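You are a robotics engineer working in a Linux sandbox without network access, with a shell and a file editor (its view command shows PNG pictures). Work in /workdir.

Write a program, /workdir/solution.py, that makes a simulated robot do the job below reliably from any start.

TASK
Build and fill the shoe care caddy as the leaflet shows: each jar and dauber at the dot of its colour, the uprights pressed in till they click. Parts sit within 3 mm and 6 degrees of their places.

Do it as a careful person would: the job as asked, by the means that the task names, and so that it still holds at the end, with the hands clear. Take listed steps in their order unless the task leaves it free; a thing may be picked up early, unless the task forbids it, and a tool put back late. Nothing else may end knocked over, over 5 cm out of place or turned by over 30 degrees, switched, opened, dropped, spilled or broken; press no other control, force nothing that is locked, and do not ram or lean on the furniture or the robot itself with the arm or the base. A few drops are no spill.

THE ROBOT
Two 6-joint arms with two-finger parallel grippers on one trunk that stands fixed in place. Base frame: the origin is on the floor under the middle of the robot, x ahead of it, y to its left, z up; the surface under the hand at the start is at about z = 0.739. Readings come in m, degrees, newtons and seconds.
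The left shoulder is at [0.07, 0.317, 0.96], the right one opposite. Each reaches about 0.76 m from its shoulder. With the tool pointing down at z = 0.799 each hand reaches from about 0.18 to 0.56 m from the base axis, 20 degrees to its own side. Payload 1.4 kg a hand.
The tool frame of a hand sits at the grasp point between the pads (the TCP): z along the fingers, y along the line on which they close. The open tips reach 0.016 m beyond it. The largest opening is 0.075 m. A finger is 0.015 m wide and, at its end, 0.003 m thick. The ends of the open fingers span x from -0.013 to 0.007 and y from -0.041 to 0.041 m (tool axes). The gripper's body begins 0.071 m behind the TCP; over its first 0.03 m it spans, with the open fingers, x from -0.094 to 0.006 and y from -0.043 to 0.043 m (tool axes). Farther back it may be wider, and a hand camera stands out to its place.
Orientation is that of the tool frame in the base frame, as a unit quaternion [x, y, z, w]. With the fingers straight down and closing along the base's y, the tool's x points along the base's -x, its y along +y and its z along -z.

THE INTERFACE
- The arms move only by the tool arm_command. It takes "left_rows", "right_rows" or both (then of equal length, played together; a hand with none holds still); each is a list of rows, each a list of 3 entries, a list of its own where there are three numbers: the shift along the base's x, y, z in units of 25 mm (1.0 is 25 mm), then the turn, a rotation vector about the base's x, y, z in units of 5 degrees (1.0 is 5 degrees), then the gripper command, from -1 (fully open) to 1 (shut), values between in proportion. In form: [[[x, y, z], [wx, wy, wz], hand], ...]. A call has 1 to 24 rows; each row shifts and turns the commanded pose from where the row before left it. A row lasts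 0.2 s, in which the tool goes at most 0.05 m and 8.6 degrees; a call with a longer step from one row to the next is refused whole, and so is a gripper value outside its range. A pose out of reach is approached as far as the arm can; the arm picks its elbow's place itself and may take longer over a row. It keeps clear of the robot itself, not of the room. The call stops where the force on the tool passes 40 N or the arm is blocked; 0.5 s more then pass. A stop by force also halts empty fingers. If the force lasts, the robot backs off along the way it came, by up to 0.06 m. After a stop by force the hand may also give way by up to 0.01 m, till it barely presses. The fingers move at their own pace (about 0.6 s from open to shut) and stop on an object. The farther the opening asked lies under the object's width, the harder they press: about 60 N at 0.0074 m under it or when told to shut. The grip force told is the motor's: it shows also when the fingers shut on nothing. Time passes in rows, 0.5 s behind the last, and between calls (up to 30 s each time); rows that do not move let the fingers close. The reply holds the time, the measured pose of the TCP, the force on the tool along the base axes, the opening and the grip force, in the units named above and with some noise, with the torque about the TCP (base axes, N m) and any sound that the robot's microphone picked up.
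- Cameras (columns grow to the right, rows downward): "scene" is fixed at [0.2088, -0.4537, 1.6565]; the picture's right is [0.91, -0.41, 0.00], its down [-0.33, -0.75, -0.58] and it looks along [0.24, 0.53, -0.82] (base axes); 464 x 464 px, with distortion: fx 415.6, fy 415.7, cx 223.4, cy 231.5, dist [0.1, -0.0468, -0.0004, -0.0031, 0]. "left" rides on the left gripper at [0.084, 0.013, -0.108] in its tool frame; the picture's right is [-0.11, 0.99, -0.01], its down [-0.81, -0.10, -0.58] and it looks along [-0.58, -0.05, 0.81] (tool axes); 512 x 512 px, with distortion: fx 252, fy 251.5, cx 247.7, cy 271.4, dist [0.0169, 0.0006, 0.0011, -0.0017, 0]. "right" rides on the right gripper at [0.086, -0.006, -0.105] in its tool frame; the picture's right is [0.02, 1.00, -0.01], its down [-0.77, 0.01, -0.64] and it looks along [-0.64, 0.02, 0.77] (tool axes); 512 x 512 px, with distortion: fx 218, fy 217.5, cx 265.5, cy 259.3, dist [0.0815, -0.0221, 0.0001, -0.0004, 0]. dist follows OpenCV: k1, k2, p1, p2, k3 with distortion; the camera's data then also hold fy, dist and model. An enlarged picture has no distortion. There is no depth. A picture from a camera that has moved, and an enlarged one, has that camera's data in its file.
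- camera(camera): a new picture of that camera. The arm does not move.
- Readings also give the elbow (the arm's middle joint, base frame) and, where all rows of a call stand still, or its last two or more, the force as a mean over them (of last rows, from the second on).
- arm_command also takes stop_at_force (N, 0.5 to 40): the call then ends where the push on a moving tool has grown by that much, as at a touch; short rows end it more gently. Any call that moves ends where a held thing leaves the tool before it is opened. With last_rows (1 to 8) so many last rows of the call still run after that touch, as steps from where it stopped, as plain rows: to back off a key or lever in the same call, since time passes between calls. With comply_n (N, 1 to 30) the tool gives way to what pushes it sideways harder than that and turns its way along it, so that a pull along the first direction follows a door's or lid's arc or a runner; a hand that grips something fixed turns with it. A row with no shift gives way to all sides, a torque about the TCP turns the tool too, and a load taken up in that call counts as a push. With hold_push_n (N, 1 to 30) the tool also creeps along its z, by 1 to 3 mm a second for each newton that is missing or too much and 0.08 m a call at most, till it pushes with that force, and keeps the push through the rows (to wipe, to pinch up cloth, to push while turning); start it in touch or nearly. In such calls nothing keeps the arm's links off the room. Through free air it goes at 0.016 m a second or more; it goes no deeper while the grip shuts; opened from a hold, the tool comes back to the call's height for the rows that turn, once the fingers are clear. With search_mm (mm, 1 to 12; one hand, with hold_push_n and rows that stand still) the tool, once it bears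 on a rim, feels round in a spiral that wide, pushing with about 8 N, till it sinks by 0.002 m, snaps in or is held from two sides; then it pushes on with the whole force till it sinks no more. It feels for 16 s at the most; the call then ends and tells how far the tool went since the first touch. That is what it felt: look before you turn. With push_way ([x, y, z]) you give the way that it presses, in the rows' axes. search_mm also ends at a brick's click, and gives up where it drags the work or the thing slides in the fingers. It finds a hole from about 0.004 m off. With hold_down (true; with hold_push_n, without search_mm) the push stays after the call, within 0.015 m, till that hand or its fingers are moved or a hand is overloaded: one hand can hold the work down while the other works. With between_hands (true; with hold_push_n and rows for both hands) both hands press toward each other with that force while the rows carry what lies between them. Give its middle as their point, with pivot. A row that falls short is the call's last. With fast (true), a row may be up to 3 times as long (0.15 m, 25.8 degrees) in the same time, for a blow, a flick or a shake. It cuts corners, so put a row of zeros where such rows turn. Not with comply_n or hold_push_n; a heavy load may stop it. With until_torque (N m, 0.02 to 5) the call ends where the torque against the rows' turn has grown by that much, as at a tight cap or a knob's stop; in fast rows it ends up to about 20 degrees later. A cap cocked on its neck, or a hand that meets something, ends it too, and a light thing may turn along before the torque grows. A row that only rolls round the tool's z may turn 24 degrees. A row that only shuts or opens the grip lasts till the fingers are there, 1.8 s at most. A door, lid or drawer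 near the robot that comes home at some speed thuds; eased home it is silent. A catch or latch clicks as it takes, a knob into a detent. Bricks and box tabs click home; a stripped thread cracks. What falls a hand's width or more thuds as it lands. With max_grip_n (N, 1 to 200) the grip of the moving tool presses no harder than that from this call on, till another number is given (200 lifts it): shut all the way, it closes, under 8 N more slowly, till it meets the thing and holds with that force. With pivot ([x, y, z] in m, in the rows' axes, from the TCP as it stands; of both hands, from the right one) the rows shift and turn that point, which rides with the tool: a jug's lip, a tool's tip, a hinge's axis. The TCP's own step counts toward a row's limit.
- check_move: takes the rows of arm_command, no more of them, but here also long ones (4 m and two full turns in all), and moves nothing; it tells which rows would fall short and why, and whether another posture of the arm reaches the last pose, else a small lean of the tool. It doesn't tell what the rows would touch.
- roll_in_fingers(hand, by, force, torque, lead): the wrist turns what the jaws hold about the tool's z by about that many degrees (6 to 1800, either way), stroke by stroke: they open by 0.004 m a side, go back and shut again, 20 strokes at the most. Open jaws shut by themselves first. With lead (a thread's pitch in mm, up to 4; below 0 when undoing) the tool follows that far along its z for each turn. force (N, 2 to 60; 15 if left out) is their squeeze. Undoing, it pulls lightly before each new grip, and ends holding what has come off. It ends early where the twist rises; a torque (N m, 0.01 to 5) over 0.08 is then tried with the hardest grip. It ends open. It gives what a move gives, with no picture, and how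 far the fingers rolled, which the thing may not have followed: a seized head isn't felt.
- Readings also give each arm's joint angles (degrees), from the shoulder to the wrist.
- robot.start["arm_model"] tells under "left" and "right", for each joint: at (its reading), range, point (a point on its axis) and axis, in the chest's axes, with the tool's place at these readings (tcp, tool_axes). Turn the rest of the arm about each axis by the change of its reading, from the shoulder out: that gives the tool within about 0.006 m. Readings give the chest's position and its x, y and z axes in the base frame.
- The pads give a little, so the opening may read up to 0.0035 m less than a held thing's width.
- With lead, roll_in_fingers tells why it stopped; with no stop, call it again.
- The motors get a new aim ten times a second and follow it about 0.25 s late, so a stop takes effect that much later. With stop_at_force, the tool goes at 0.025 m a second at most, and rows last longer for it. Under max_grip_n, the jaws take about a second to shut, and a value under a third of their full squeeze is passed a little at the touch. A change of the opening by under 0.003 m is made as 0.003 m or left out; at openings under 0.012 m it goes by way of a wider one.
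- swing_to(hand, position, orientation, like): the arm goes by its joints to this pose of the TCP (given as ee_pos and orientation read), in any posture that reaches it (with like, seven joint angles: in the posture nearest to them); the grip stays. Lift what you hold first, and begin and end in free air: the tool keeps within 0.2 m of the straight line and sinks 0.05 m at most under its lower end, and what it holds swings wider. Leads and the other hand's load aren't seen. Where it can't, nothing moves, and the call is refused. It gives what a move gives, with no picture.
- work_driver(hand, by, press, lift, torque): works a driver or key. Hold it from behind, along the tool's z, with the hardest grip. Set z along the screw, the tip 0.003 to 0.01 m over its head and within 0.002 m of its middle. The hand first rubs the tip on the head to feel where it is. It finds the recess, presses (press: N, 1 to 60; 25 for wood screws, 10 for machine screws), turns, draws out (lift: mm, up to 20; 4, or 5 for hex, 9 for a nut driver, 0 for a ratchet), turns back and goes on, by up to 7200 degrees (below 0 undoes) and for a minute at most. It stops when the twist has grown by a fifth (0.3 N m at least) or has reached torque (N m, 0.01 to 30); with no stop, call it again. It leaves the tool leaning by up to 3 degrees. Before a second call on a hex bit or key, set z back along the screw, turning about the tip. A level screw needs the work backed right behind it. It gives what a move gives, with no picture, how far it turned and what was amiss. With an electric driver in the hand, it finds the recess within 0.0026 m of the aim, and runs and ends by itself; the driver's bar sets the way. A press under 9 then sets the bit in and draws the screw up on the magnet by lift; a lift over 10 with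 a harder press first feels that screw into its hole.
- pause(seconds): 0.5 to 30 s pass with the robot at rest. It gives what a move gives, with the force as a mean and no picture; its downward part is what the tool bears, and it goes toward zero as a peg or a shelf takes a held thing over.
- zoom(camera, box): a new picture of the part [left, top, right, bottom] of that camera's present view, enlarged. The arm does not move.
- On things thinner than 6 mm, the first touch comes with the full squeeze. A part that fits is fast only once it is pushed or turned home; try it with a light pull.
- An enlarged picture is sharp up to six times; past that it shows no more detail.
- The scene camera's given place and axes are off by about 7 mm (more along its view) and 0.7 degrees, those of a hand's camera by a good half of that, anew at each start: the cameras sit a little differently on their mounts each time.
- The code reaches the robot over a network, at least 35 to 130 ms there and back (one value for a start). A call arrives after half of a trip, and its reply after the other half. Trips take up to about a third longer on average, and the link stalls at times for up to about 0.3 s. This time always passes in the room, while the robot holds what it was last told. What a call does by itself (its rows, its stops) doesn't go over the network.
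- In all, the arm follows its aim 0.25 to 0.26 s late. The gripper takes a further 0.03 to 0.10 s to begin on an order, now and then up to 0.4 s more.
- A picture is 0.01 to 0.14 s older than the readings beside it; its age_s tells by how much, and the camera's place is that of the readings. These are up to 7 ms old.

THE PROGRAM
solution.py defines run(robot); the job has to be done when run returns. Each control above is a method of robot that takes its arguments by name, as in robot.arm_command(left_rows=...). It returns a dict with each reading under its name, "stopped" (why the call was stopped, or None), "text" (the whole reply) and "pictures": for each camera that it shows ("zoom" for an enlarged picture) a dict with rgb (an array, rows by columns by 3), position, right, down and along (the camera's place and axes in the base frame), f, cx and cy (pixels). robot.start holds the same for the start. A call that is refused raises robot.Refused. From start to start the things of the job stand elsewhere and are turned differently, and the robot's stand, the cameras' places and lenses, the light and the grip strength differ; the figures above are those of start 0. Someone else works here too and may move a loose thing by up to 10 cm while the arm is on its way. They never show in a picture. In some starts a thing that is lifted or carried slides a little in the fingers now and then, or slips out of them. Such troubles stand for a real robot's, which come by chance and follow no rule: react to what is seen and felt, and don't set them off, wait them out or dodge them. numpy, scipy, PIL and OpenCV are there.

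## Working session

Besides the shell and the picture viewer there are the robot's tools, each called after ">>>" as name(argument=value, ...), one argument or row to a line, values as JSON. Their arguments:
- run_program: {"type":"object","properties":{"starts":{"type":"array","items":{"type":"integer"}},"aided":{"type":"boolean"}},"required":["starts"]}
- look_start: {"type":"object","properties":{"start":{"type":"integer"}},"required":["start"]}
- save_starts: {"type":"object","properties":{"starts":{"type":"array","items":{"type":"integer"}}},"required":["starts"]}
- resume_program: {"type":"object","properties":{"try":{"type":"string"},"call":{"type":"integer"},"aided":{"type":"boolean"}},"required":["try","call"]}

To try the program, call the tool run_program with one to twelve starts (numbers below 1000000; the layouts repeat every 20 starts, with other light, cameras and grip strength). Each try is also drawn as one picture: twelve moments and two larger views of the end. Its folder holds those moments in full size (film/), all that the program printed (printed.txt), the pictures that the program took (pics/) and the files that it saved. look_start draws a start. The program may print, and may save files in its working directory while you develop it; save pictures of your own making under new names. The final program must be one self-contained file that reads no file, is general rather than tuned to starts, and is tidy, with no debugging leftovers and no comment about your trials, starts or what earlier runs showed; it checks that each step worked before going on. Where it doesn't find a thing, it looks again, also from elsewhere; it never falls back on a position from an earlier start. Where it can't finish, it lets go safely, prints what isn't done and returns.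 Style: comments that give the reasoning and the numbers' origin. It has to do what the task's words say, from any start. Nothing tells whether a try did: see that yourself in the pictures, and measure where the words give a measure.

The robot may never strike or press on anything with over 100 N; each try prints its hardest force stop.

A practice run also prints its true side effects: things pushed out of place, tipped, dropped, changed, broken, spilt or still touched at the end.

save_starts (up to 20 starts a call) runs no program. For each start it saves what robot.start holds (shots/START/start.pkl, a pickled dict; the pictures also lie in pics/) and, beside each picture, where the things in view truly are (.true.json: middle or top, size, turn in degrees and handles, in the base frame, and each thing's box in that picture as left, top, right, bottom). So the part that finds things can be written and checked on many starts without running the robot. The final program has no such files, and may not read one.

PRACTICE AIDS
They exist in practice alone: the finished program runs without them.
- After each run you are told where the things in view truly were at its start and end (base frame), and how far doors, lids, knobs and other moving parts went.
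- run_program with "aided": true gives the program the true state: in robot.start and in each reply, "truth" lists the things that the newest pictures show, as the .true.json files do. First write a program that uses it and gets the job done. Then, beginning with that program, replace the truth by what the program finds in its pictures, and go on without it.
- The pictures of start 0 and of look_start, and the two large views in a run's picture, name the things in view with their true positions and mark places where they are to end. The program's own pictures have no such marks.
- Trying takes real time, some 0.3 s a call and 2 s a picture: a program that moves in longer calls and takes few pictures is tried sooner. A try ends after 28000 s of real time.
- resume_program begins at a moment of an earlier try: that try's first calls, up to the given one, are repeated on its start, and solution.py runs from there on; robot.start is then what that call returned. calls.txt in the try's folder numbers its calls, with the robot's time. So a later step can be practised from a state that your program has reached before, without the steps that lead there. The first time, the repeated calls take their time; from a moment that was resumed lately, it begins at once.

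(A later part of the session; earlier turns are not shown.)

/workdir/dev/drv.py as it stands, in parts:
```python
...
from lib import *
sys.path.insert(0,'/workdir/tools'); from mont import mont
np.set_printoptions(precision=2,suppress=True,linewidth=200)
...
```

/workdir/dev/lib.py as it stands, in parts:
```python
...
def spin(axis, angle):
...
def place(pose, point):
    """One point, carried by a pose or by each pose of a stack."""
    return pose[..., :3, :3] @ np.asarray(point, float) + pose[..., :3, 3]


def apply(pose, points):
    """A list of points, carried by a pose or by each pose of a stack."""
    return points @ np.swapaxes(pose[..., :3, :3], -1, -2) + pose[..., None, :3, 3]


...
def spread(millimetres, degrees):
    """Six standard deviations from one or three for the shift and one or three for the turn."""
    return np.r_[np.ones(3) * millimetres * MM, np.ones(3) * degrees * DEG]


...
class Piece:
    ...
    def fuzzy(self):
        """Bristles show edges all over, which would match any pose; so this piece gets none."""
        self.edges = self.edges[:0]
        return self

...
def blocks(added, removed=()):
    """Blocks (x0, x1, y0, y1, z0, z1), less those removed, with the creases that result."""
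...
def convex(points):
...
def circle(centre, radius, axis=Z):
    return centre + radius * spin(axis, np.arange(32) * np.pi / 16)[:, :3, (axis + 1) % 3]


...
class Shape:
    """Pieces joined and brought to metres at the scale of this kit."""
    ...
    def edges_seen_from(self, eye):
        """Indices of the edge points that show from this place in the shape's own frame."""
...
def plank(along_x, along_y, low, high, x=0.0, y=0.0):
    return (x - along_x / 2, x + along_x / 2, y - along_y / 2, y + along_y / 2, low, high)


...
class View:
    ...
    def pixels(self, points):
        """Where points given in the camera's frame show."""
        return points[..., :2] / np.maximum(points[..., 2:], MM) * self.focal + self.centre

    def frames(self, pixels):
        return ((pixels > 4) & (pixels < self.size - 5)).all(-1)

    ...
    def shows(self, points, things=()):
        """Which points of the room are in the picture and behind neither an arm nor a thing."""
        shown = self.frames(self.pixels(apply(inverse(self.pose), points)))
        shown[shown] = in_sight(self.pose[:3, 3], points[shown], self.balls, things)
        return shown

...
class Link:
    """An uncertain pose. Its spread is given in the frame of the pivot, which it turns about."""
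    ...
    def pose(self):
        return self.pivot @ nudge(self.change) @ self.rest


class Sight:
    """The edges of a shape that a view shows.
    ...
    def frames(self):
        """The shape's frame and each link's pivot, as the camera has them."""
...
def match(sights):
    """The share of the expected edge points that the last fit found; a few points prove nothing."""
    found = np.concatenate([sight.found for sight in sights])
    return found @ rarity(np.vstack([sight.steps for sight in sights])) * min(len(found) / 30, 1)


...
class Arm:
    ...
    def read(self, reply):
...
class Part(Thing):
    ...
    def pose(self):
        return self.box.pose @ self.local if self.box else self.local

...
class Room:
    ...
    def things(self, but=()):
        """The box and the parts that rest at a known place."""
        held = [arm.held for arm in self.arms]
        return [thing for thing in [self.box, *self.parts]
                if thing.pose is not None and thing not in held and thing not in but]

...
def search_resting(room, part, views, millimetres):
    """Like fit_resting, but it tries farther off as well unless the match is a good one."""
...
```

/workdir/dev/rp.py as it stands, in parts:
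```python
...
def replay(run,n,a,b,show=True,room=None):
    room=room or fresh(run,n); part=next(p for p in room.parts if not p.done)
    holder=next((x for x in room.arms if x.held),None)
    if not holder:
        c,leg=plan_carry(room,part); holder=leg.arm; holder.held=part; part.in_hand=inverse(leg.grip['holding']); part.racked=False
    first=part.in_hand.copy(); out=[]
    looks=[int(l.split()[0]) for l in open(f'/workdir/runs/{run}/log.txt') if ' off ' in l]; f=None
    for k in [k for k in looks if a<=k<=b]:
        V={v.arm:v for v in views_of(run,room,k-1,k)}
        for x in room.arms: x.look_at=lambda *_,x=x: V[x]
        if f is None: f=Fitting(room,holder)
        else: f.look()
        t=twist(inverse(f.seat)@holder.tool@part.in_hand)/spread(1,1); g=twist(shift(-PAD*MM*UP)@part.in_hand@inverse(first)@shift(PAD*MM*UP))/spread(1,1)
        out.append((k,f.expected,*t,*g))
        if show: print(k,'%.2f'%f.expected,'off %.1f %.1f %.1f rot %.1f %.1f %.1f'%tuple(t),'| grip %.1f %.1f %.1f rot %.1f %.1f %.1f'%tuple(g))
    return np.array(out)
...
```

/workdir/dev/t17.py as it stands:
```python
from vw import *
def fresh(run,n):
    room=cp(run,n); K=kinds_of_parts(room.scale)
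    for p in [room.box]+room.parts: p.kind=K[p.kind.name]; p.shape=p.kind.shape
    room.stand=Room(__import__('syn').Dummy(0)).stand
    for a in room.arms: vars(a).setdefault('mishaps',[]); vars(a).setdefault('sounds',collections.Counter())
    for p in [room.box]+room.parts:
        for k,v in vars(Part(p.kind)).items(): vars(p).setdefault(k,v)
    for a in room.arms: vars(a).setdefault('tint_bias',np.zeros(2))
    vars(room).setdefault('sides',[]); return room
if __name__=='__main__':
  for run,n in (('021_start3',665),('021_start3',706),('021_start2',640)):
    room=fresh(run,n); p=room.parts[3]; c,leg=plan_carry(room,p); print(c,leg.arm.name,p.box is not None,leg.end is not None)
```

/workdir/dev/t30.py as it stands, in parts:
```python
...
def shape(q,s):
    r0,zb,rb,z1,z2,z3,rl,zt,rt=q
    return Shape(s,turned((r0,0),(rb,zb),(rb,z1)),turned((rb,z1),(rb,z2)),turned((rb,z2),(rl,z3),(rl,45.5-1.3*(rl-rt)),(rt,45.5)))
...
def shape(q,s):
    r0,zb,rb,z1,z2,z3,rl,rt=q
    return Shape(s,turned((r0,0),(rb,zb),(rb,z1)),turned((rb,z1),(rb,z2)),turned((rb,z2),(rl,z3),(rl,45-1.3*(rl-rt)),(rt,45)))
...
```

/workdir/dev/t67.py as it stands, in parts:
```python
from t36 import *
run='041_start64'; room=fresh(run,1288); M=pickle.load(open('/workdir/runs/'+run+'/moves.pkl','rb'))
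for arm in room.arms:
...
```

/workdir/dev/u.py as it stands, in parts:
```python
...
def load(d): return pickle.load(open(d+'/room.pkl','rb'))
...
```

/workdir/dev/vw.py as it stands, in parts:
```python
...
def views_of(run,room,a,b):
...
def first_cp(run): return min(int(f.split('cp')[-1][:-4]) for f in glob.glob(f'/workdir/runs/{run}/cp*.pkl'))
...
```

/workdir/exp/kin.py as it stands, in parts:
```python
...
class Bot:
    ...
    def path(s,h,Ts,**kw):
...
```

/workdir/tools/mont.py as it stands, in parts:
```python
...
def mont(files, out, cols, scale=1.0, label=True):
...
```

View /workdir/tmp/a.png

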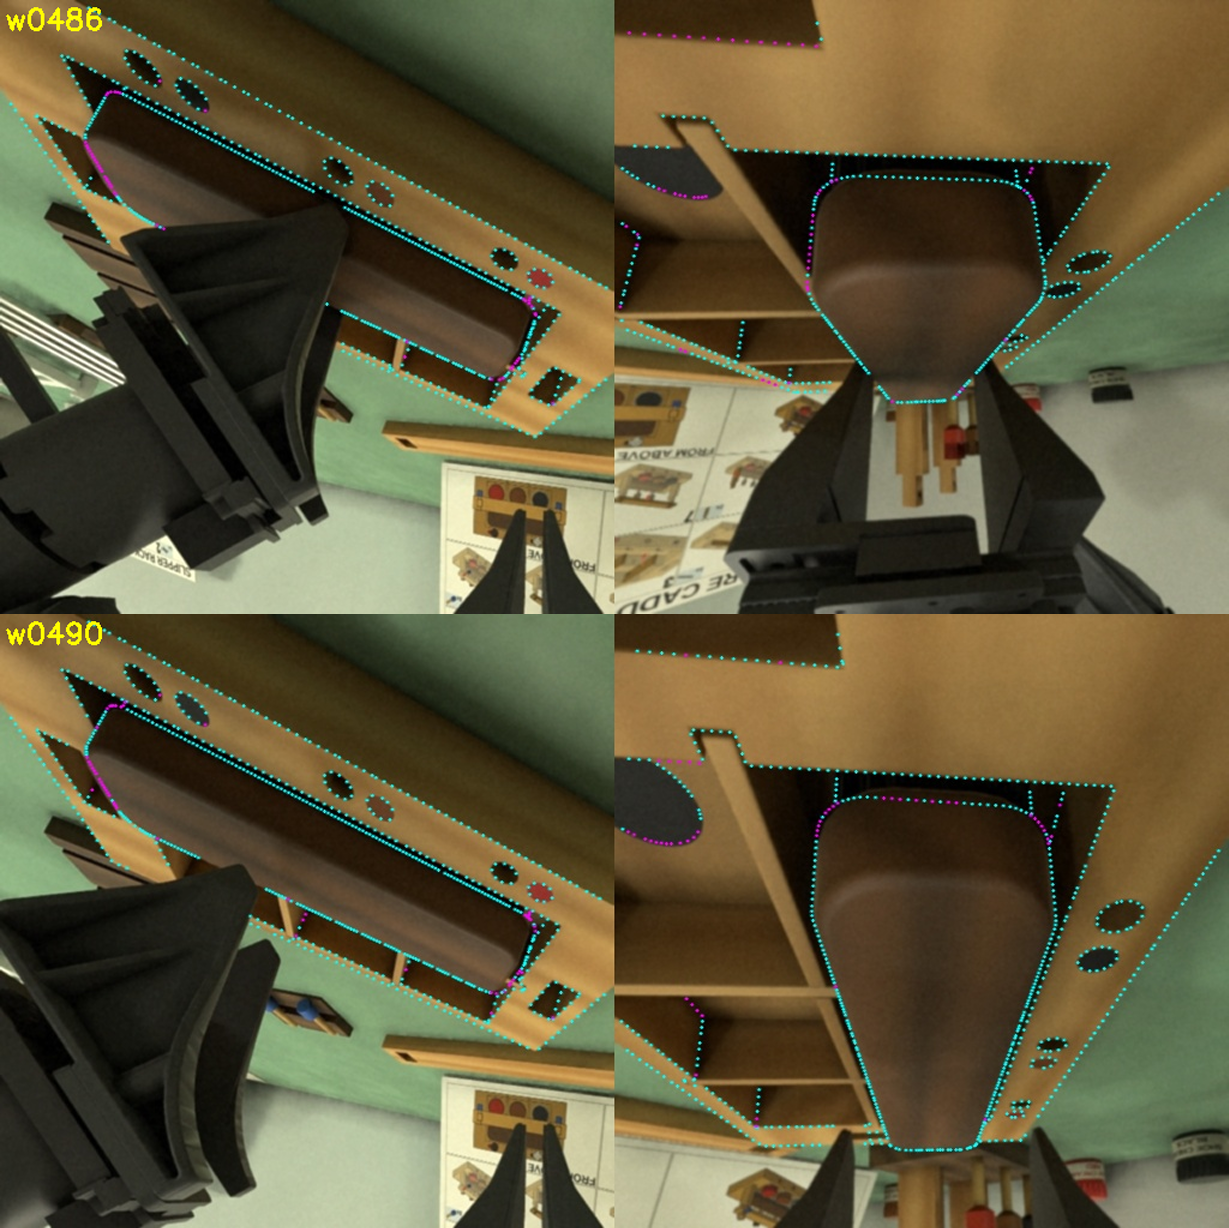

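```bash
cd /workdir && sed -n 1,13p src/25_kit.py; sed -n 44,200p src/25_kit.py; cat src/20_shapes.py
```

```text
# ------------------------------------------------------------------------------------------------
# The kit, in mm as measured in enlarged pictures, for a box 277.5 mm long. All parts of a kit share
# one scale, which the calibration finds. The box's frame lies under its middle, with x along it and
# y towards the thick wall. Each part's frame lies at the end that goes in first, with z out of it.
# ------------------------------------------------------------------------------------------------
BOX_LENGTH, BOX_WIDTH, BOX_HEIGHT, BOX_FLOOR = 277.5, 161.8, 36.0, 7.8
SPINE_Y = -8.0                      # the line of the long divider, the uprights and the bar
SHORT_X, MORTISE_X = 33.7, 121.0
DOT_X = (-67.45, 0.0, 67.45)        # the jars' dots and the daubers' holes
JAR_Y, BRUSH_Y, DAUBER_Y = -41.1, 24.8, 67.9
SMALL_DOT_OFFSET = 16.1             # from a dauber's hole to its dot, along x




def plank(along_x, along_y, low, high, x=0.0, y=0.0):
    return (x - along_x / 2, x + along_x / 2, y - along_y / 2, y + along_y / 2, low, high)


def brush_back():
    """A plank with rounded corners and a rounded upper edge."""
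    outlines = []
    for inset, height in ((0, 24.9), (0, 42.2), (0.9, 44.4), (3.1, 45.3)):
        corner = apply(spin(Z, np.pi / 32), circle(height * UP, 11.2 - inset))
        outlines.append(corner + np.sign(corner) * (80.8, 11.7, 0))
    return convex(np.vstack(outlines))


# Shut jaws square what they hold, so a hand that comes in rolled has another pose on it afterwards.
GRIP = np.dtype([("taking", float, (4, 4)), ("holding", float, (4, 4)), ("width", float),
                 ("opening", float), ("cost", float)])
WIDEST = 0.075
PAD, TIP = 8.0, 16.0                # the middle of the pads' ends and the tips, beyond the TCP


def pinches(points, width, yaws=(0,), leans=np.linspace(-60, 60, 17), rolls=(0,), depth=PAD, past=0.0,
            gap=7.0, cost=0.0, scale=1.0, axes=np.eye(4)):
    """Tool poses in a part's frame that close on these points, along y of the axes at a yaw of 0.

    The tool leans about the closing line and rolls across it. The first point is the best one. A round
    thing squirts out of the tips of leaning fingers, so these reach past its middle, by so many mm when
    they lie level. Each open jaw leaves the gap, and more if it is rolled.
    """
    index, *angles = grid(range(len(points)), yaws, rolls, leans).T
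    yaw, roll, lean = np.array(angles) * DEG
    grips = np.zeros(len(index), GRIP)
    for stage, angle in (("taking", roll), ("holding", 0)):
        grips[stage] = (shift(np.array(points)[index.astype(int)] * scale * MM) @ axes @ spin(Z, yaw)
                        @ shift(np.outer(np.sin(lean), (-past * MM, 0, 0)))
                        @ spin(X, angle) @ spin(Y, np.pi + lean) @ shift(-depth * MM * UP))
    grips["width"] = width * scale * MM
    grips["opening"] = (width > 0) * np.minimum((width * scale + 2 * gap + 20 * np.abs(roll)) * MM, WIDEST)
    grips["cost"] = (cost + length(np.subtract(points, points[0]))[index.astype(int)] / 40
                     + (width > 0) * (roll / (24 * DEG)) ** 2)
    return grips


class Kind:
    """What parts of one kind share. Lengths are given in mm at the nominal scale.

    turns: how many turns about z leave it as it was; laid_out: its pose over the table at first;
    fallen: the other ways in which it can lie; rack: the height of its rack; grips: to carry it;
    holds: to slide it on the table or to press it down; rescues: to lift it however it has fallen;
    entry: how far it goes into its seat; play: how far off the middle it may be and still go in;
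    flips: the half turns after which it looks different.
    """

    def __init__(self, name, scale, shape, turns, grips, entry=BOX_HEIGHT - BOX_FLOOR, play=2.0,
                 laid_out=np.eye(4), fallen=(), rack=0.0, holds=(), rescues=(), flips=FLIPS):
        self.name, self.shape, self.flips = name, shape, flips
        self.turns = spin(Z, np.arange(turns) * 2 * np.pi / turns)
        self.grips, self.holds, self.rescues = (np.concatenate([np.zeros(0, GRIP), *each])
                                                for each in (grips, holds, rescues))
        self.entry, self.play, self.rack = np.array([entry, play, rack]) * scale * MM
        self.guided = play < 2
        self.rests = [shift((scale - 1) * laid_out[:3, 3]) @ laid_out]
        self.rests += [shift(-apply(turn, shape.corners)[:, Z].min() * UP) @ turn for turn in fallen]
        self.on_table = self.rests[1:] if rack else self.rests
        # Small balls along its edges stand for it while it is moved.
        index = np.unique(np.rint(shape.points / (10 * MM)), axis=0, return_index=True)[1]
        self.balls = np.c_[shape.points[index], np.full(len(index), 2 * MM)]


def kinds_of_parts(scale):
    pinch = functools.partial(pinches, scale=scale)
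    # Shut fingertips that bear on a flat top draw a thing near that the jaws cannot reach round.
    bear_on = functools.partial(pinch, width=0, yaws=range(0, 180, 30), leans=range(-42, 43, 7),
                                rolls=range(-72, 73, 12), depth=TIP)
    level, racked = np.eye(4), shift(RACK_FLOOR * MM * UP)
    on_head = spin(X, 87 * DEG)         # a stick with a head lies on both, a little off level
    kinds = {}

    def all_round(axis, width, *points, **more):
        """Pinches that close along this axis, from every side, with wide jaws and with narrow ones."""
        return np.concatenate([pinch(grid(*points), width, (0, 180), range(0, 360, 15), gap=gap, cost=(7 - gap) / 2,
                                     axes=(spin(Z, 90 * DEG), level, ON_SIDE)[axis], **more) for gap in (7, 3)])

    def add(name, pieces, **facts):
        kinds[name] = Kind(name, scale, Shape(scale, *pieces), **facts)

    kinds["box"] = Kind("box", scale, box_shape(scale), turns=1, grips=[], holds=[
        pinch([(x, DAUBER_Y, 22) for x in (-20, 30)], 25.8, (0, 180)),
        pinch([(x, -75.9, 22) for x in (0, -60, 60)], 10, (0, 180)),
        pinch([(x, y, 22) for x in (-118.7, 118.7) for y in (28, -44)], 40, (90, 270))])
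    add("long divider",
        [blocks([plank(204.9, DIVIDER_THICKNESS, 0, DIVIDER_HEIGHT)],
                [plank(6.2, DIVIDER_THICKNESS, 13.5, DIVIDER_HEIGHT, x=x) for x in (-SHORT_X, SHORT_X)])],
        turns=2, play=0.8, laid_out=racked, rack=15, fallen=[level, ON_SIDE],
        grips=[pinch([(x, 0, 21) for x in (0, -55, 55)], DIVIDER_THICKNESS)],
        rescues=[all_round(Y, DIVIDER_THICKNESS, (0, -55, 55, -92, 92), [0], (7, 21)),
                 all_round(Z, DIVIDER_HEIGHT, (0, -55, 55, -90, 90), [0], [14], depth=14.5)])
    add("short divider",
        [blocks([plank(DIVIDER_THICKNESS, 75.6, 0, DIVIDER_HEIGHT)],
                [plank(DIVIDER_THICKNESS, 6.2, 0, 14.5, y=SHORT_SLOT_Y)])],
        turns=1, play=0.75, laid_out=racked, rack=15, fallen=[level, ON_FACE],
        grips=[pinch([(0, y, 21) for y in (0, -18, 18)], DIVIDER_THICKNESS, (90, 270))],
        rescues=[all_round(X, DIVIDER_THICKNESS, [0], (-31, 31), (7, 21)),
                 all_round(Z, DIVIDER_HEIGHT, [0], (-29, -20, 20, 30), [14], depth=14.5)])
    add("brush",
        [blocks([plank(171, 38, 0, 24.9)]).painted("black"), brush_back().painted("dark wood")],
        turns=2, fallen=[spin(X, 82 * DEG), UPSIDE_DOWN],
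        grips=[pinch([(x, 0, 39.5) for x in (0, -20, 20)], 45.8)],
        holds=[pinch([(x, 0, 34) for x in (40, 70)], 45.8, (0, 180), range(-70, 71, 7), range(-24, 25, 12),
                     depth=11)],
        rescues=[all_round(Y, 45.8, (-40, 40), [0], [35]), all_round(Y, 38, (-40, 40), [0], [9]),
                 all_round(Z, 45.3, (-40, 40), (-12, 12), [22.6])])
    add("jar",
        [turned((23.3, 0), (24.7, 1.5), (24.7, 5.1)).painted("cream"),
         turned((24.7, 5.1), (24.7, 23.5)).painted(None),
         turned((24.7, 23.5), (24.7, 43.7), (23.8, 45)).painted("cream")],
        turns=24, fallen=[ON_SIDE, UPSIDE_DOWN],
        grips=[pinch([(0, 0, 38)], 50, past=4), pinch([(0, 0, 38)], 50, past=2, gap=3.5, cost=1.5)],
        holds=[pinch([(0, 0, z) for z in (32, 37)], 50, leans=[*range(-74, -46, 3), *range(-40, 50, 10)],
                     rolls=range(-48, 49, 12), past=past, gap=gap, cost=(4 - past) ** 2 / 7 + (7 - gap) / 2)
               for past in (4, 0, -3) for gap in (7, 3)],
        rescues=[all_round(Y, 50, [0], [0], (7, 20), past=3), all_round(Z, 45, (0, 15), [0], [22.5])])
    add("dauber",
        [turned((4.2, 0), (5, 1.2), (5, 60.8)),
         turned((6, 60.8), (12.5, 66.4), (12.5, 80.6)).painted("cream"),
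         turned((10.6, 80.6), (10.3, 97.8)).painted("cream").fuzzy()],
        turns=24, play=0.8, laid_out=racked, rack=26, fallen=[on_head],
        grips=[pinch([(0, 0, 72)], 25, past=3)], rescues=[all_round(Y, 10, [0], [0], (30, 10), depth=11)])
    add("upright",
        [blocks([plank(15.7, 39.7, 0, SHOULDER), plank(15.7, 19.7, SHOULDER, UPRIGHT_HEIGHT)]),
         *[ring((0, y, PEG_HOLE), 4.3, Y) for y in (-9.85, 9.85)]],
        turns=2, play=0.5, laid_out=racked, rack=26, fallen=[level, ON_FACE, ON_SIDE],
        grips=[pinch([(0, 0, 125)], 15.7, [90]), pinch([(0, 0, 130)], 19.7, cost=0.2)],
        holds=[pinch([(0, 0, 143.5)], 15.7, [90])],
        rescues=[all_round(X, 15.7, [0], (-10, 10), (70, 25)), all_round(Y, 39.7, [0], [0], (70, 25), depth=11)])
    add("bar",
        [blocks([plank(285.6, BAR_WIDTH, 0, BAR_THICKNESS)],
                [plank(17.3, 21.2, 0, BAR_THICKNESS, x=x) for x in (-MORTISE_X, MORTISE_X)])],
        turns=2, entry=UPRIGHT_HEIGHT - SHOULDER, play=0.75, fallen=[ON_SIDE], flips=FLIPS[:1],
        grips=[pinch([(x, 0, 11) for x in (0, -25, 25)], BAR_WIDTH),
               pinch([(x, 0, 15.5) for x in (0, -25, 25)], BAR_WIDTH, rolls=(-14, 0, 14), cost=1.7)],
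        holds=[bear_on([(0, 0, BAR_THICKNESS)]), bear_on([(80, 0, BAR_THICKNESS)], cost=0.5)],
        rescues=[all_round(Y, BAR_WIDTH, (-35, 35, -80, 80), [0], [8], depth=11),
                 all_round(Z, BAR_THICKNESS, (-35, 35, -80, 80), (-9, 9), [8])])
    add("peg",
        [turned((2.6, 0), (4, 4.1), (4, PEG_SHAFT)),
         turned((8, PEG_SHAFT), (8, 55.3), (6.6, 56.7)).painted("blue")],
        turns=24, entry=31.5, play=1.2, laid_out=shift(11.8 * MM * UP) @ ON_SIDE, rack=6,
        fallen=[on_head, UPSIDE_DOWN], grips=[pinch([(0, 0, 50)], 16, leans=range(-126, 127, 7), depth=11)],
        rescues=[all_round(Y, 8, [0], [0], [9], depth=13)])
    return kinds
# ------------------------------------------------------------------------------------------------
# Shapes: convex pieces to test clearance and lines of sight, and edges to match with pictures.
# ------------------------------------------------------------------------------------------------
# A piece is bounded along these directions: exact for a block, a twelve-sided prism for a cylinder.
BOUNDS = np.vstack([spin(Z, np.arange(6) * 30 * DEG)[:, :3, X], UP])
EDGE_STEP = 1.5 * MM


class Piece:
    """A part of a shape, in mm. An edge is its two ends and the normals of its two faces."""

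    def __init__(self, solids, edges):
        self.solids = solids
        self.edges = np.array(edges, float)
        self.paint = "wood"

    def fuzzy(self):
        """Bristles show edges all over, which would match any pose; so this piece gets none."""
        self.edges = self.edges[:0]
        return self

    def painted(self, paint):
        self.paint = paint
        return self


def blocks(added, removed=()):
    """Blocks (x0, x1, y0, y1, z0, z1), less those removed, with the creases that result."""
    spans = np.sort(np.array([*added, *removed], float).reshape(-1, 3, 2), axis=2)
    cuts = [np.unique(spans[:, axis].round(6)) for axis in (X, Y, Z)]
    middles = np.stack(np.meshgrid(*[(c[1:] + c[:-1]) / 2 for c in cuts], indexing="ij"), -1)
    filled = np.zeros(middles.shape[:3], bool)
    for index, span in enumerate(spans):
        filled[((middles > span[:, 0]) & (middles < span[:, 1])).all(-1)] = index < len(added)

    # A grid line is a crease where the four cells round it do not make a flat face.
    edges = []
    for axis, u, v in ((X, Y, Z), (Y, X, Z), (Z, X, Y)):
        cells = np.pad(np.moveaxis(filled, axis, -1), 1).astype(int)
        crease = cells[1:, 1:] + cells[:-1, :-1] != cells[1:, :-1] + cells[:-1, 1:]
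        change = np.diff(crease.astype(int))
        for (i, j, first), (_, _, last) in zip(np.argwhere(change > 0), np.argwhere(change < 0)):
            edge = np.zeros((4, 3))
            edge[:2, axis] = cuts[axis][[first, last]]
            edge[:2, u], edge[:2, v] = cuts[u][i], cuts[v][j]
            edges.append(edge)

    # Cover the filled cells with few blocks, each grown as far as it will go.
    solids, uncovered = [], filled.copy()
    while uncovered.any():
        low = np.argwhere(uncovered)[0]
        high = low + 1
        for axis, (end, step) in itertools.product((Z, X, Y), ((high, 1), (low, -1))):
            while (0 <= end[axis] <= filled.shape[axis]
                   and filled[tuple(map(slice, low, high))].all()):
                end[axis] += step
            end[axis] -= step
        uncovered[tuple(map(slice, low, high))] = False
        solids.append(grid(*[c[[a, b]] for c, a, b in zip(cuts, low, high)]))
    return Piece(solids, edges)


def convex(points):
    hull = ConvexHull(points)
    normals = hull.equations[:, :3]
    edges = [[*points[np.delete(hull.simplices[face], corner)], normals[face], normals[other]]
             for (face, corner), other in np.ndenumerate(hull.neighbors)
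             if other > face and normals[face] @ normals[other] < 0.9999]
    return Piece([points[hull.vertices]], edges)


def circle(centre, radius, axis=Z):
    return centre + radius * spin(axis, np.arange(32) * np.pi / 16)[:, :3, (axis + 1) % 3]


def turned(*profile):
    """A convex body turned about z, from its (radius, height) pairs."""
    return convex(np.vstack([circle(height * UP, radius) for radius, height in profile]))


def ring(centre, radius, axis=Z):
    """The rim of a hole or of a painted dot."""
    points = circle(centre, radius, axis)
    return Piece([], np.stack([points, np.roll(points, 1, 0), 0 * points, 0 * points], 1))


class Shape:
    """Pieces joined and brought to metres at the scale of this kit."""

    def __init__(self, scale, *pieces):
        self.solids = [solid * scale * MM for piece in pieces for solid in piece.solids]
        self.paints = [piece.paint for piece in pieces for _ in piece.solids]
        self.slabs = np.array([np.sort(solid @ BOUNDS.T, axis=0)[[0, -1]] for solid in self.solids])
        self.corners = np.vstack(self.solids)
        self.size = np.ptp(self.corners, axis=0)
        self.middle = self.corners.min(0) + self.size / 2
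        self.radius = length(self.corners - self.middle).max()
        self.arms = np.sqrt(self.size @ self.size - self.size ** 2) / 2     # how far it reaches from each axis

        edges = np.vstack([piece.edges for piece in pieces])
        starts, runs = edges[:, 0] * scale * MM, (edges[:, 1] - edges[:, 0]) * scale * MM
        counts = np.ceil(length(runs) / EDGE_STEP).astype(int)
        edge = np.repeat(np.arange(len(edges)), counts)
        along = np.concatenate([(np.arange(count) + 0.5) / count for count in counts])
        self.points = starts[edge] + along[:, None] * runs[edge]
        self.steps = (runs / counts[:, None])[edge]
        self.normals = edges[edge, 2:]
        # Faces that meet at under 50 degrees belong to a curve, which shows only as an outline.
        self.sharp = self.normals.prod(1).sum(1) < np.cos(50 * DEG)
        first_solid = np.cumsum([0] + [len(piece.solids) for piece in pieces[:-1]])
        owner = np.repeat(first_solid, [len(piece.edges) for piece in pieces])[edge]
        self.owner = np.where(self.normals.any((1, 2)), owner, -1)

    def distances(self, points):
        """How far each point is outside each solid at least; negative inside."""
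        reach = (points @ BOUNDS.T)[..., None, :]
        return np.maximum(self.slabs[:, 0] - reach, reach - self.slabs[:, 1]).max(-1)

    def crossed(self, eye, points, margin):
        """For each point and solid, whether the line from the point to the eye runs through it."""
        start = (points @ BOUNDS.T)[:, None]
        run = BOUNDS @ eye - start + 1e-12
        near = (self.slabs[:, 0] - margin - start) / run
        far = (self.slabs[:, 1] + margin - start) / run
        enter, leave = np.minimum(near, far).max(-1), np.maximum(near, far).min(-1)
        return (leave > np.maximum(enter, 0)) & (enter < 1)

    def edges_seen_from(self, eye):
        """Indices of the edge points that show from this place in the shape's own frame."""
        facing = np.einsum("nkj,nj->nk", self.normals, eye - self.points) >= 0
        index = np.flatnonzero(np.where(self.sharp, facing.any(1), facing[:, 0] != facing[:, 1]))
        crossed = self.crossed(eye, self.points[index], -0.1 * MM)
        # A round piece lies inside its own prism; its normals have already told what shows of it.
        crossed &= self.owner[index, None] != np.arange(len(self.solids))
        return index[~crossed.any(1)]
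```

```bash
cd /workdir/dev && cat > t74.py <<'E'
from t17 import *
sys.path.insert(0,'/workdir/tools'); from mont import mont
def brush_views(run):
    L=open(f'/workdir/runs/{run}/log.txt').read()
    n=int(re.findall(r'CHECKPOINT (\d+) brush',L)[-1]); room=fresh(run,n); p=room.parts[3]
    return room,p,views_of(run,room,n-4,n+8)
if __name__=='__main__':
  ims=[]
  for run in ('042_start82','042_start66','041_start64','041_start73'):
    room,p,V=brush_views(run); v=V[-1]
    e,p.pose=search_resting(room,p,[v],3); print(run,e,place(inverse(p.pose),v.pose[:3,3]))
    im=cv2.resize(v.rgb[...,::-1],None,fx=2,fy=2,interpolation=cv2.INTER_CUBIC); im=np.clip(255*(im/255.)**.6,0,255).astype(np.uint8)
    i=p.shape.edges_seen_from(place(inverse(p.pose),v.pose[:3,3]))
    for q in v.pixels(apply(inverse(v.pose)@p.pose,p.shape.points[i])): cv2.circle(im,(q*2+.5).round().astype(int),1,(255,255,0),-1)
    ims.append(im)
  mont(ims,'/workdir/tmp/a.png',2,.7)
E
python t74.py
```

```text
042_start82 0.8676097261539547 [-0.17 -0.    0.11]
042_start66 0.9218172170030708 [-0.08 -0.02  0.2 ]
041_start64 0.8523015290406469 [0.14 0.01 0.16]
041_start73 0.920979418122457 [-0.08 -0.    0.19]
```

View /workdir/tmp/a.png

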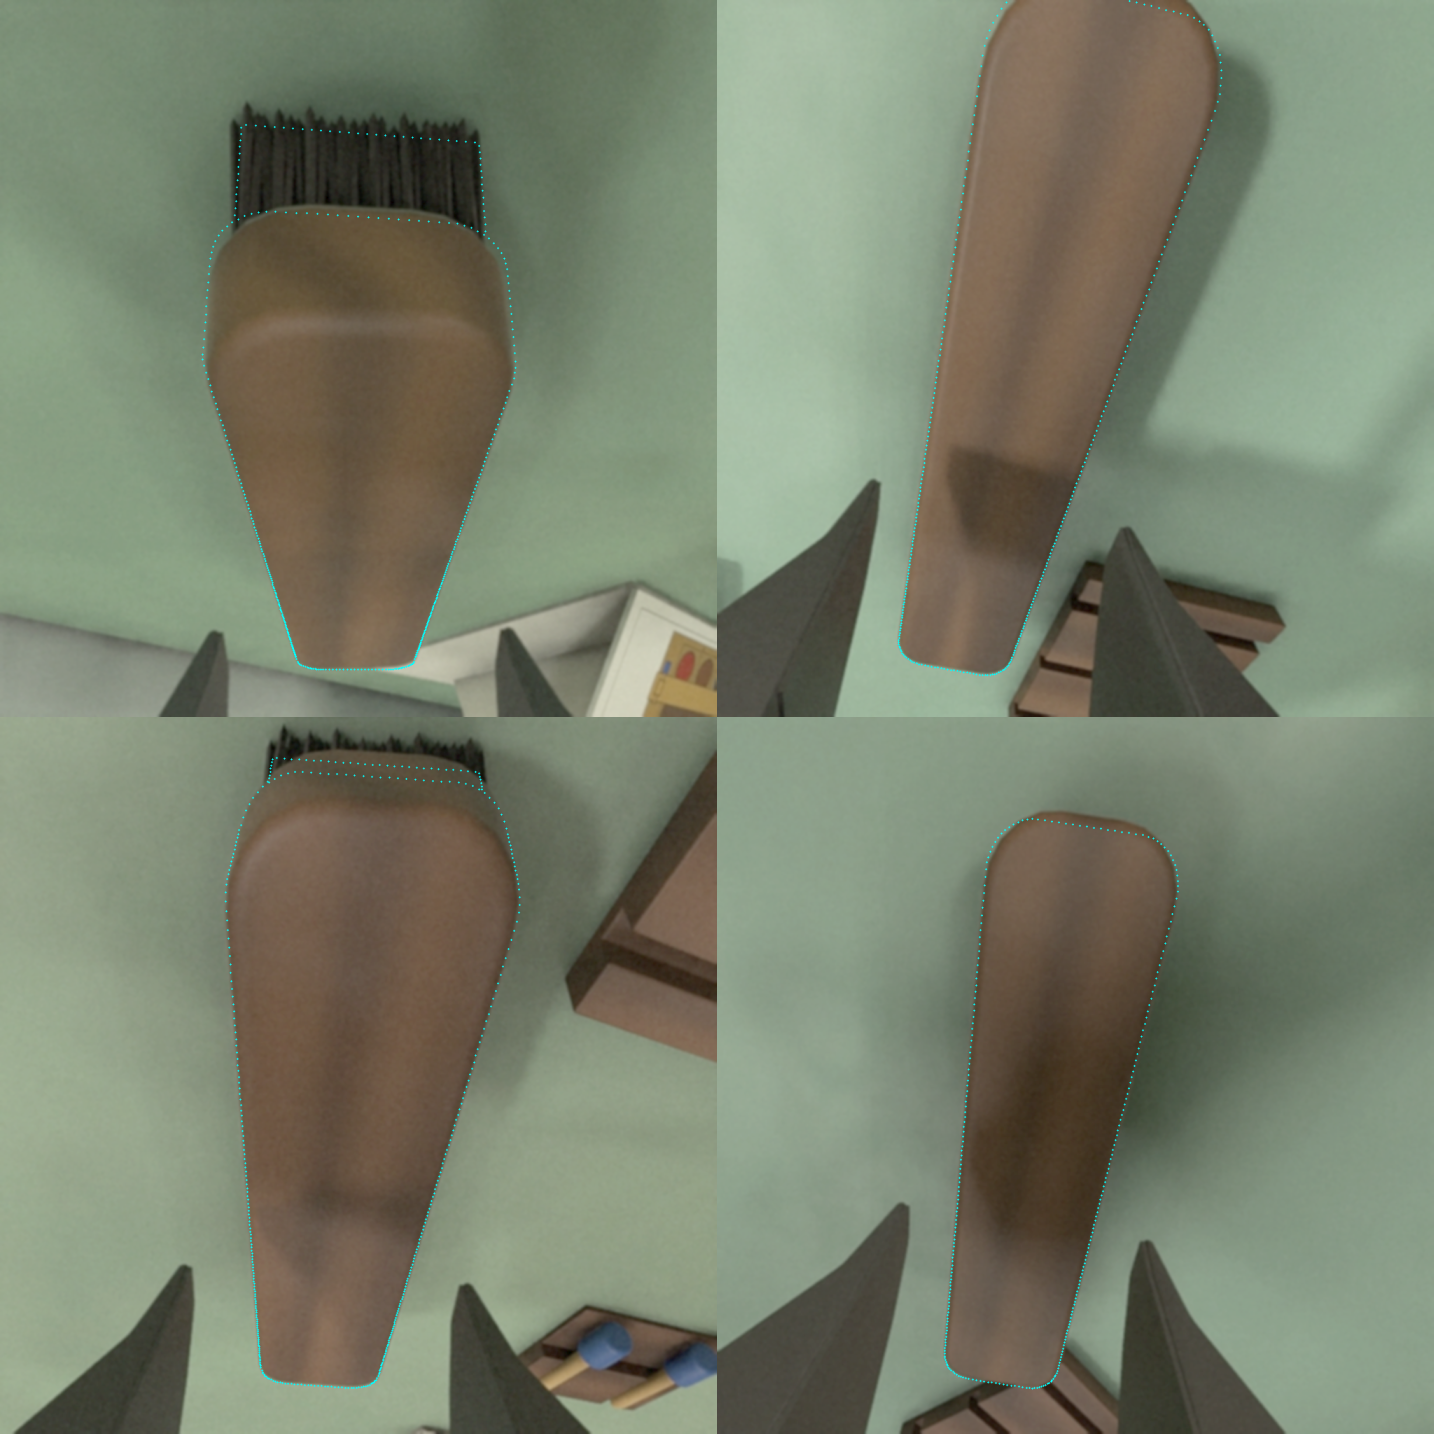

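```bash
cd /workdir/dev && cat > t75.py <<'E'
from t17 import *
import os
def gather():
    D=[]
    for d in sorted(glob.glob('/workdir/runs/04[12]*')):
        run=d[14:]; L=open(d+'/log.txt').read(); ns=re.findall(r'CHECKPOINT (\d+) brush',L)
        if not ns: continue
        n=int(ns[0]); room=fresh(run,n); p=room.parts[3]
        V=[v for v in views_of(run,room,100,first_cp(run)) if not v.wide]
        def centred(v):
            q=v.pixels(apply(inverse(v.pose),p.corners)); return v.frames(q).all() and np.ptp(q,axis=0).max()>.45*v.size and v.shows(p.corners,room.things([p])).mean()>.8
        V=[v for v in V if centred(v)][:3]+views_of(run,room,n,n+8)[:1]
        e,pose=search_resting(room,p,V,3); print(run,len(V),round(e,2))
        if e>.75 and len(V)>2: p.pose=pose; D.append((room.scale,p.pose,V))
    for s,p,V in D:
        for v in V: v.arm=None; v.postures=None
    pickle.dump(D,open('/workdir/tmp/brush.pkl','wb'))
if not os.path.exists('/workdir/tmp/brush.pkl'): gather()
D=pickle.load(open('/workdir/tmp/brush.pkl','rb'))
def back(L,W,R,z0,b0,z1,b1):
    o=[]
    for inset,h in ((b0,z0),(.29*b0,z0+.29*b0),(0,z0+b0),(0,z1-b1),(.29*b1,z1-.29*b1),(b1,z1)):
        c=apply(spin(Z,np.pi/32),circle(h*UP,R-inset)); o.append(c+np.sign(c)*(L-R,W-R,0))
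    return convex(np.vstack(o))
def score(x,show=False):
    piece=back(*x); out=[]; ims=[]
    for s,pose,V in D:
        sh=Shape(s,blocks([plank(171,38,0,24.9)]).fuzzy(),piece); link=Link(pose,spread((3,3,.3),(.3,.3,2))); cams=[Link(v.pose,CAMERA_SPREAD) for v in V]
        S=[Sight(v,sh,c,[link]) for v,c in zip(V,cams)]; fit(S,2*MM,.3*MM); out.append(match(S))
        if show: ims.append(S)
    return ims if show else np.mean(out)
if __name__=='__main__':
    x=np.array([92,22.9,11.2,24.9,.1,45.3,3.1]); best=score(x); print(best)
    x=np.array([93.5,22.9,14,24.5,2,45.3,3.1]); best=score(x); print(best)
    for step in (1,.5,.25):
        for rep in range(2):
            for i in range(7):
                for sg in (1,-1):
                    while True:
                        y=x.copy(); y[i]+=sg*step
                        if y[4]<.05: break
                        v=score(y)
                        if v<=best: break
                        x,best=y,v
            print(step,x,best,flush=True)
E
time python t75.py
```

```text
041_start63 3 0.95
041_start64 3 0.83
041_start68 3 0.94
041_start70 3 0.9
041_start71 3 0.88
041_start73 3 0.92
041_start74 3 0.94
041_start75 3 0.94
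041_start85 3 0.94
042_start66 3 0.86
042_start67 3 0.88
042_start77 3 0.94
042_start78 3 0.94
042_start79 3 0.93
042_start80 3 0.86
042_start82 3 0.88
042_start92 3 0.91
0.8338462089648285
0.7460606324724851
1 [91.5 22.9 12.  23.5  3.  45.3  3.1] 0.8571107514158647
1 [91.5 22.9 12.  23.5  3.  45.3  3.1] 0.8571107514158647
0.5 [91.  22.9 12.  23.5  3.  45.3  3.1] 0.8598279203687974
0.5 [91.  22.9 12.  23.5  3.  45.3  3.1] 0.8598279203687974
0.25 [91.   22.9  11.75 23.5   3.   45.3   3.35] 0.8605750420352248
0.25 [91.   22.9  12.   23.5   3.   45.3   3.35] 0.8610115770691428
real	0m40.986s
user	0m40.375s
sys	0m0.573s
```

```bash
cd /workdir/dev && cat > t76.py <<'E'
from t75 import *
sys.path.insert(0,'/workdir/tools'); from mont import mont
x=eval(sys.argv[1]); SS=score(np.array(x),True); ims=[]
for k in eval(sys.argv[2]):
    for s in SS[k]:
        v=s.view; im=cv2.resize(v.rgb[...,::-1],None,fx=2,fy=2,interpolation=cv2.INTER_CUBIC); im=np.clip(255*(im/255.)**.6,0,255).astype(np.uint8)
        Q=v.pixels(apply(s.frames()[0],s.points))*2+.5
        for q,f in zip(Q,s.found): cv2.circle(im,q.round().astype(int),1,(255,255,0) if f>.5 else (255,0,255),-1)
        c=(Q.max(0)+Q.min(0))/2; h=np.ptp(Q,axis=0).max()/2+30
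        ims.append(cv2.resize(cv2.getRectSubPix(im,(int(2*h),)*2,tuple(c)),(520,520),interpolation=cv2.INTER_AREA))
mont(ims,'/workdir/tmp/a.png',3,1)
E
python t76.py "[91,22.9,12,23.5,3,45.3,3.35]" "[1,9,15]"
```

```text
Traceback (most recent call last):
  File "/workdir/dev/t76.py", line 9, in <module>
    c=(Q.max(0)+Q.min(0))/2; h=np.ptp(Q,axis=0).max()/2+30
       ~~~~~^^^
ValueError: zero-size array to reduction operation maximum which has no identity
```

View /workdir/tmp/a.png

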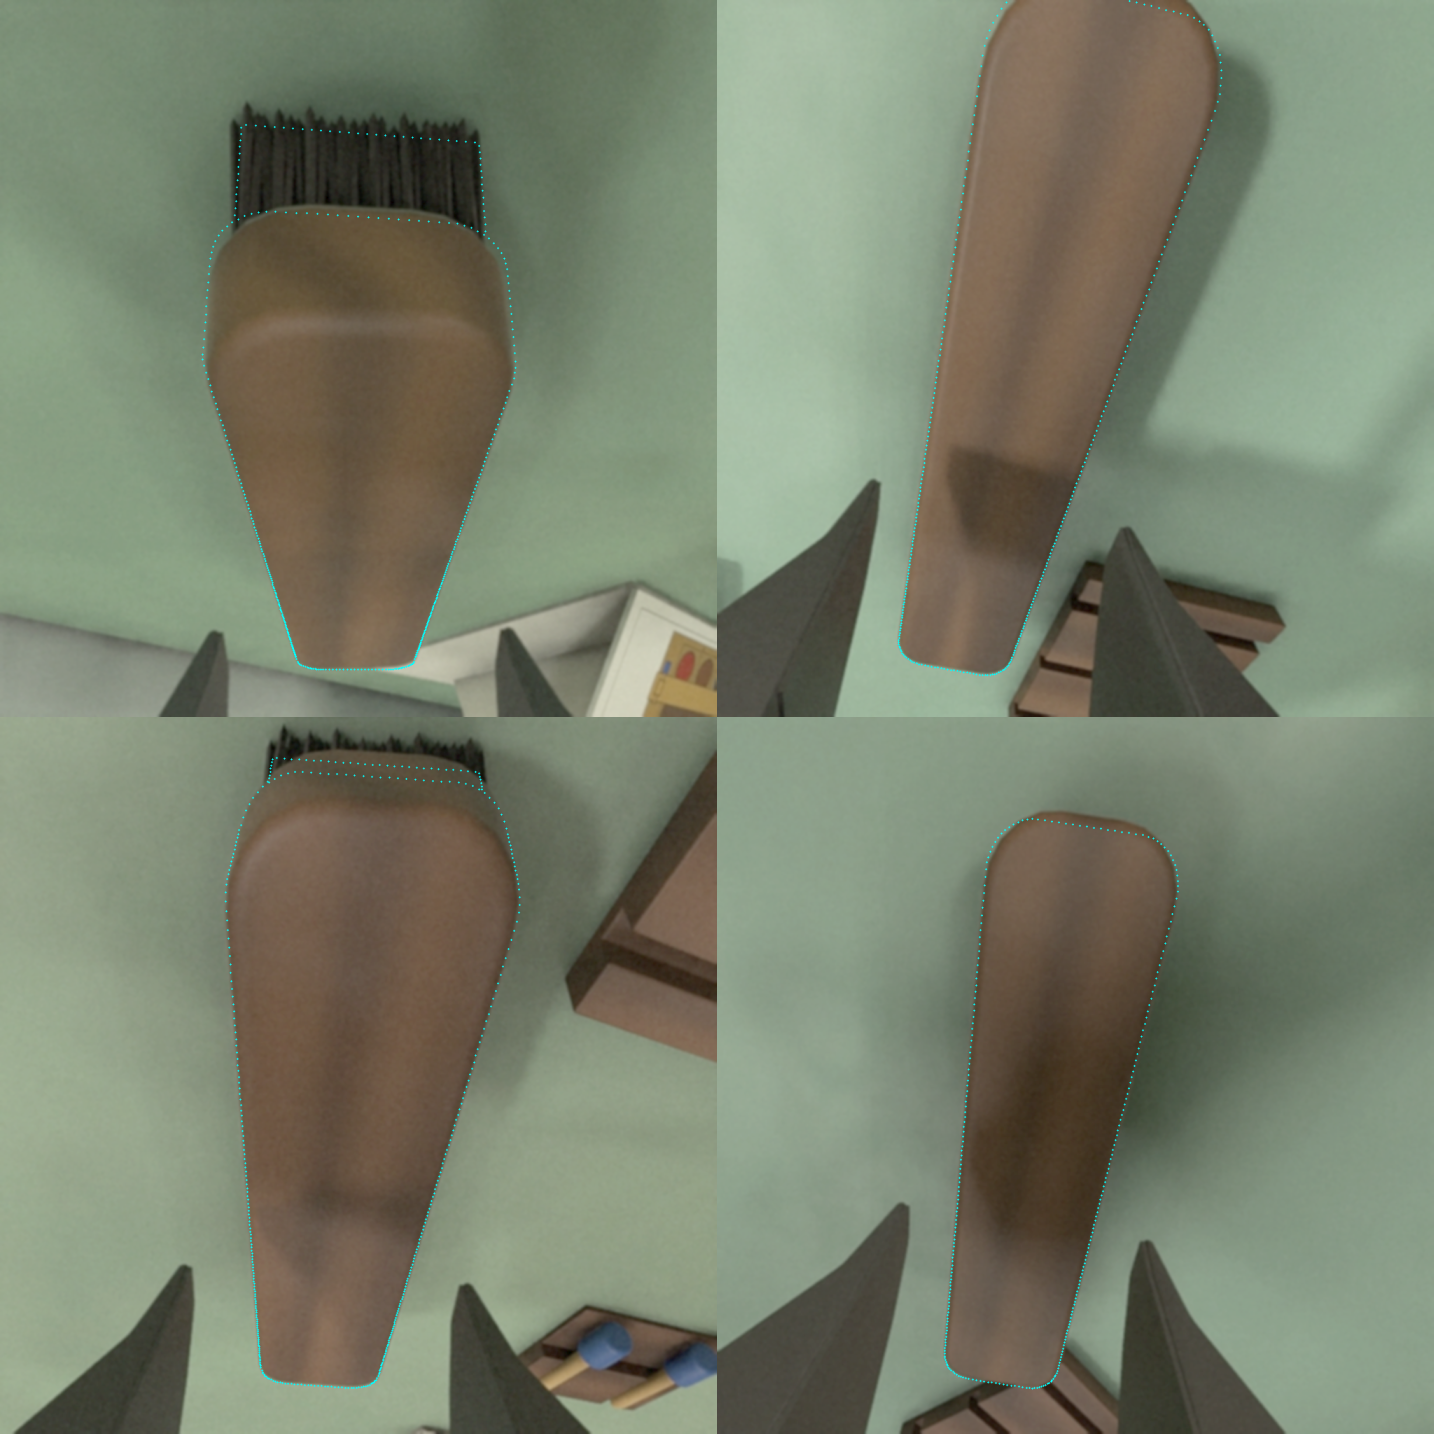

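```bash
cd /workdir/dev && sed -i 's/^    for s in SS\[k\]:/    for s in [s for s in SS[k] if len(s.points)]:/' t76.py && python t76.py "[91,22.9,12,23.5,3,45.3,3.35]" "[1,9,15]"
```

```text
(no output)
```

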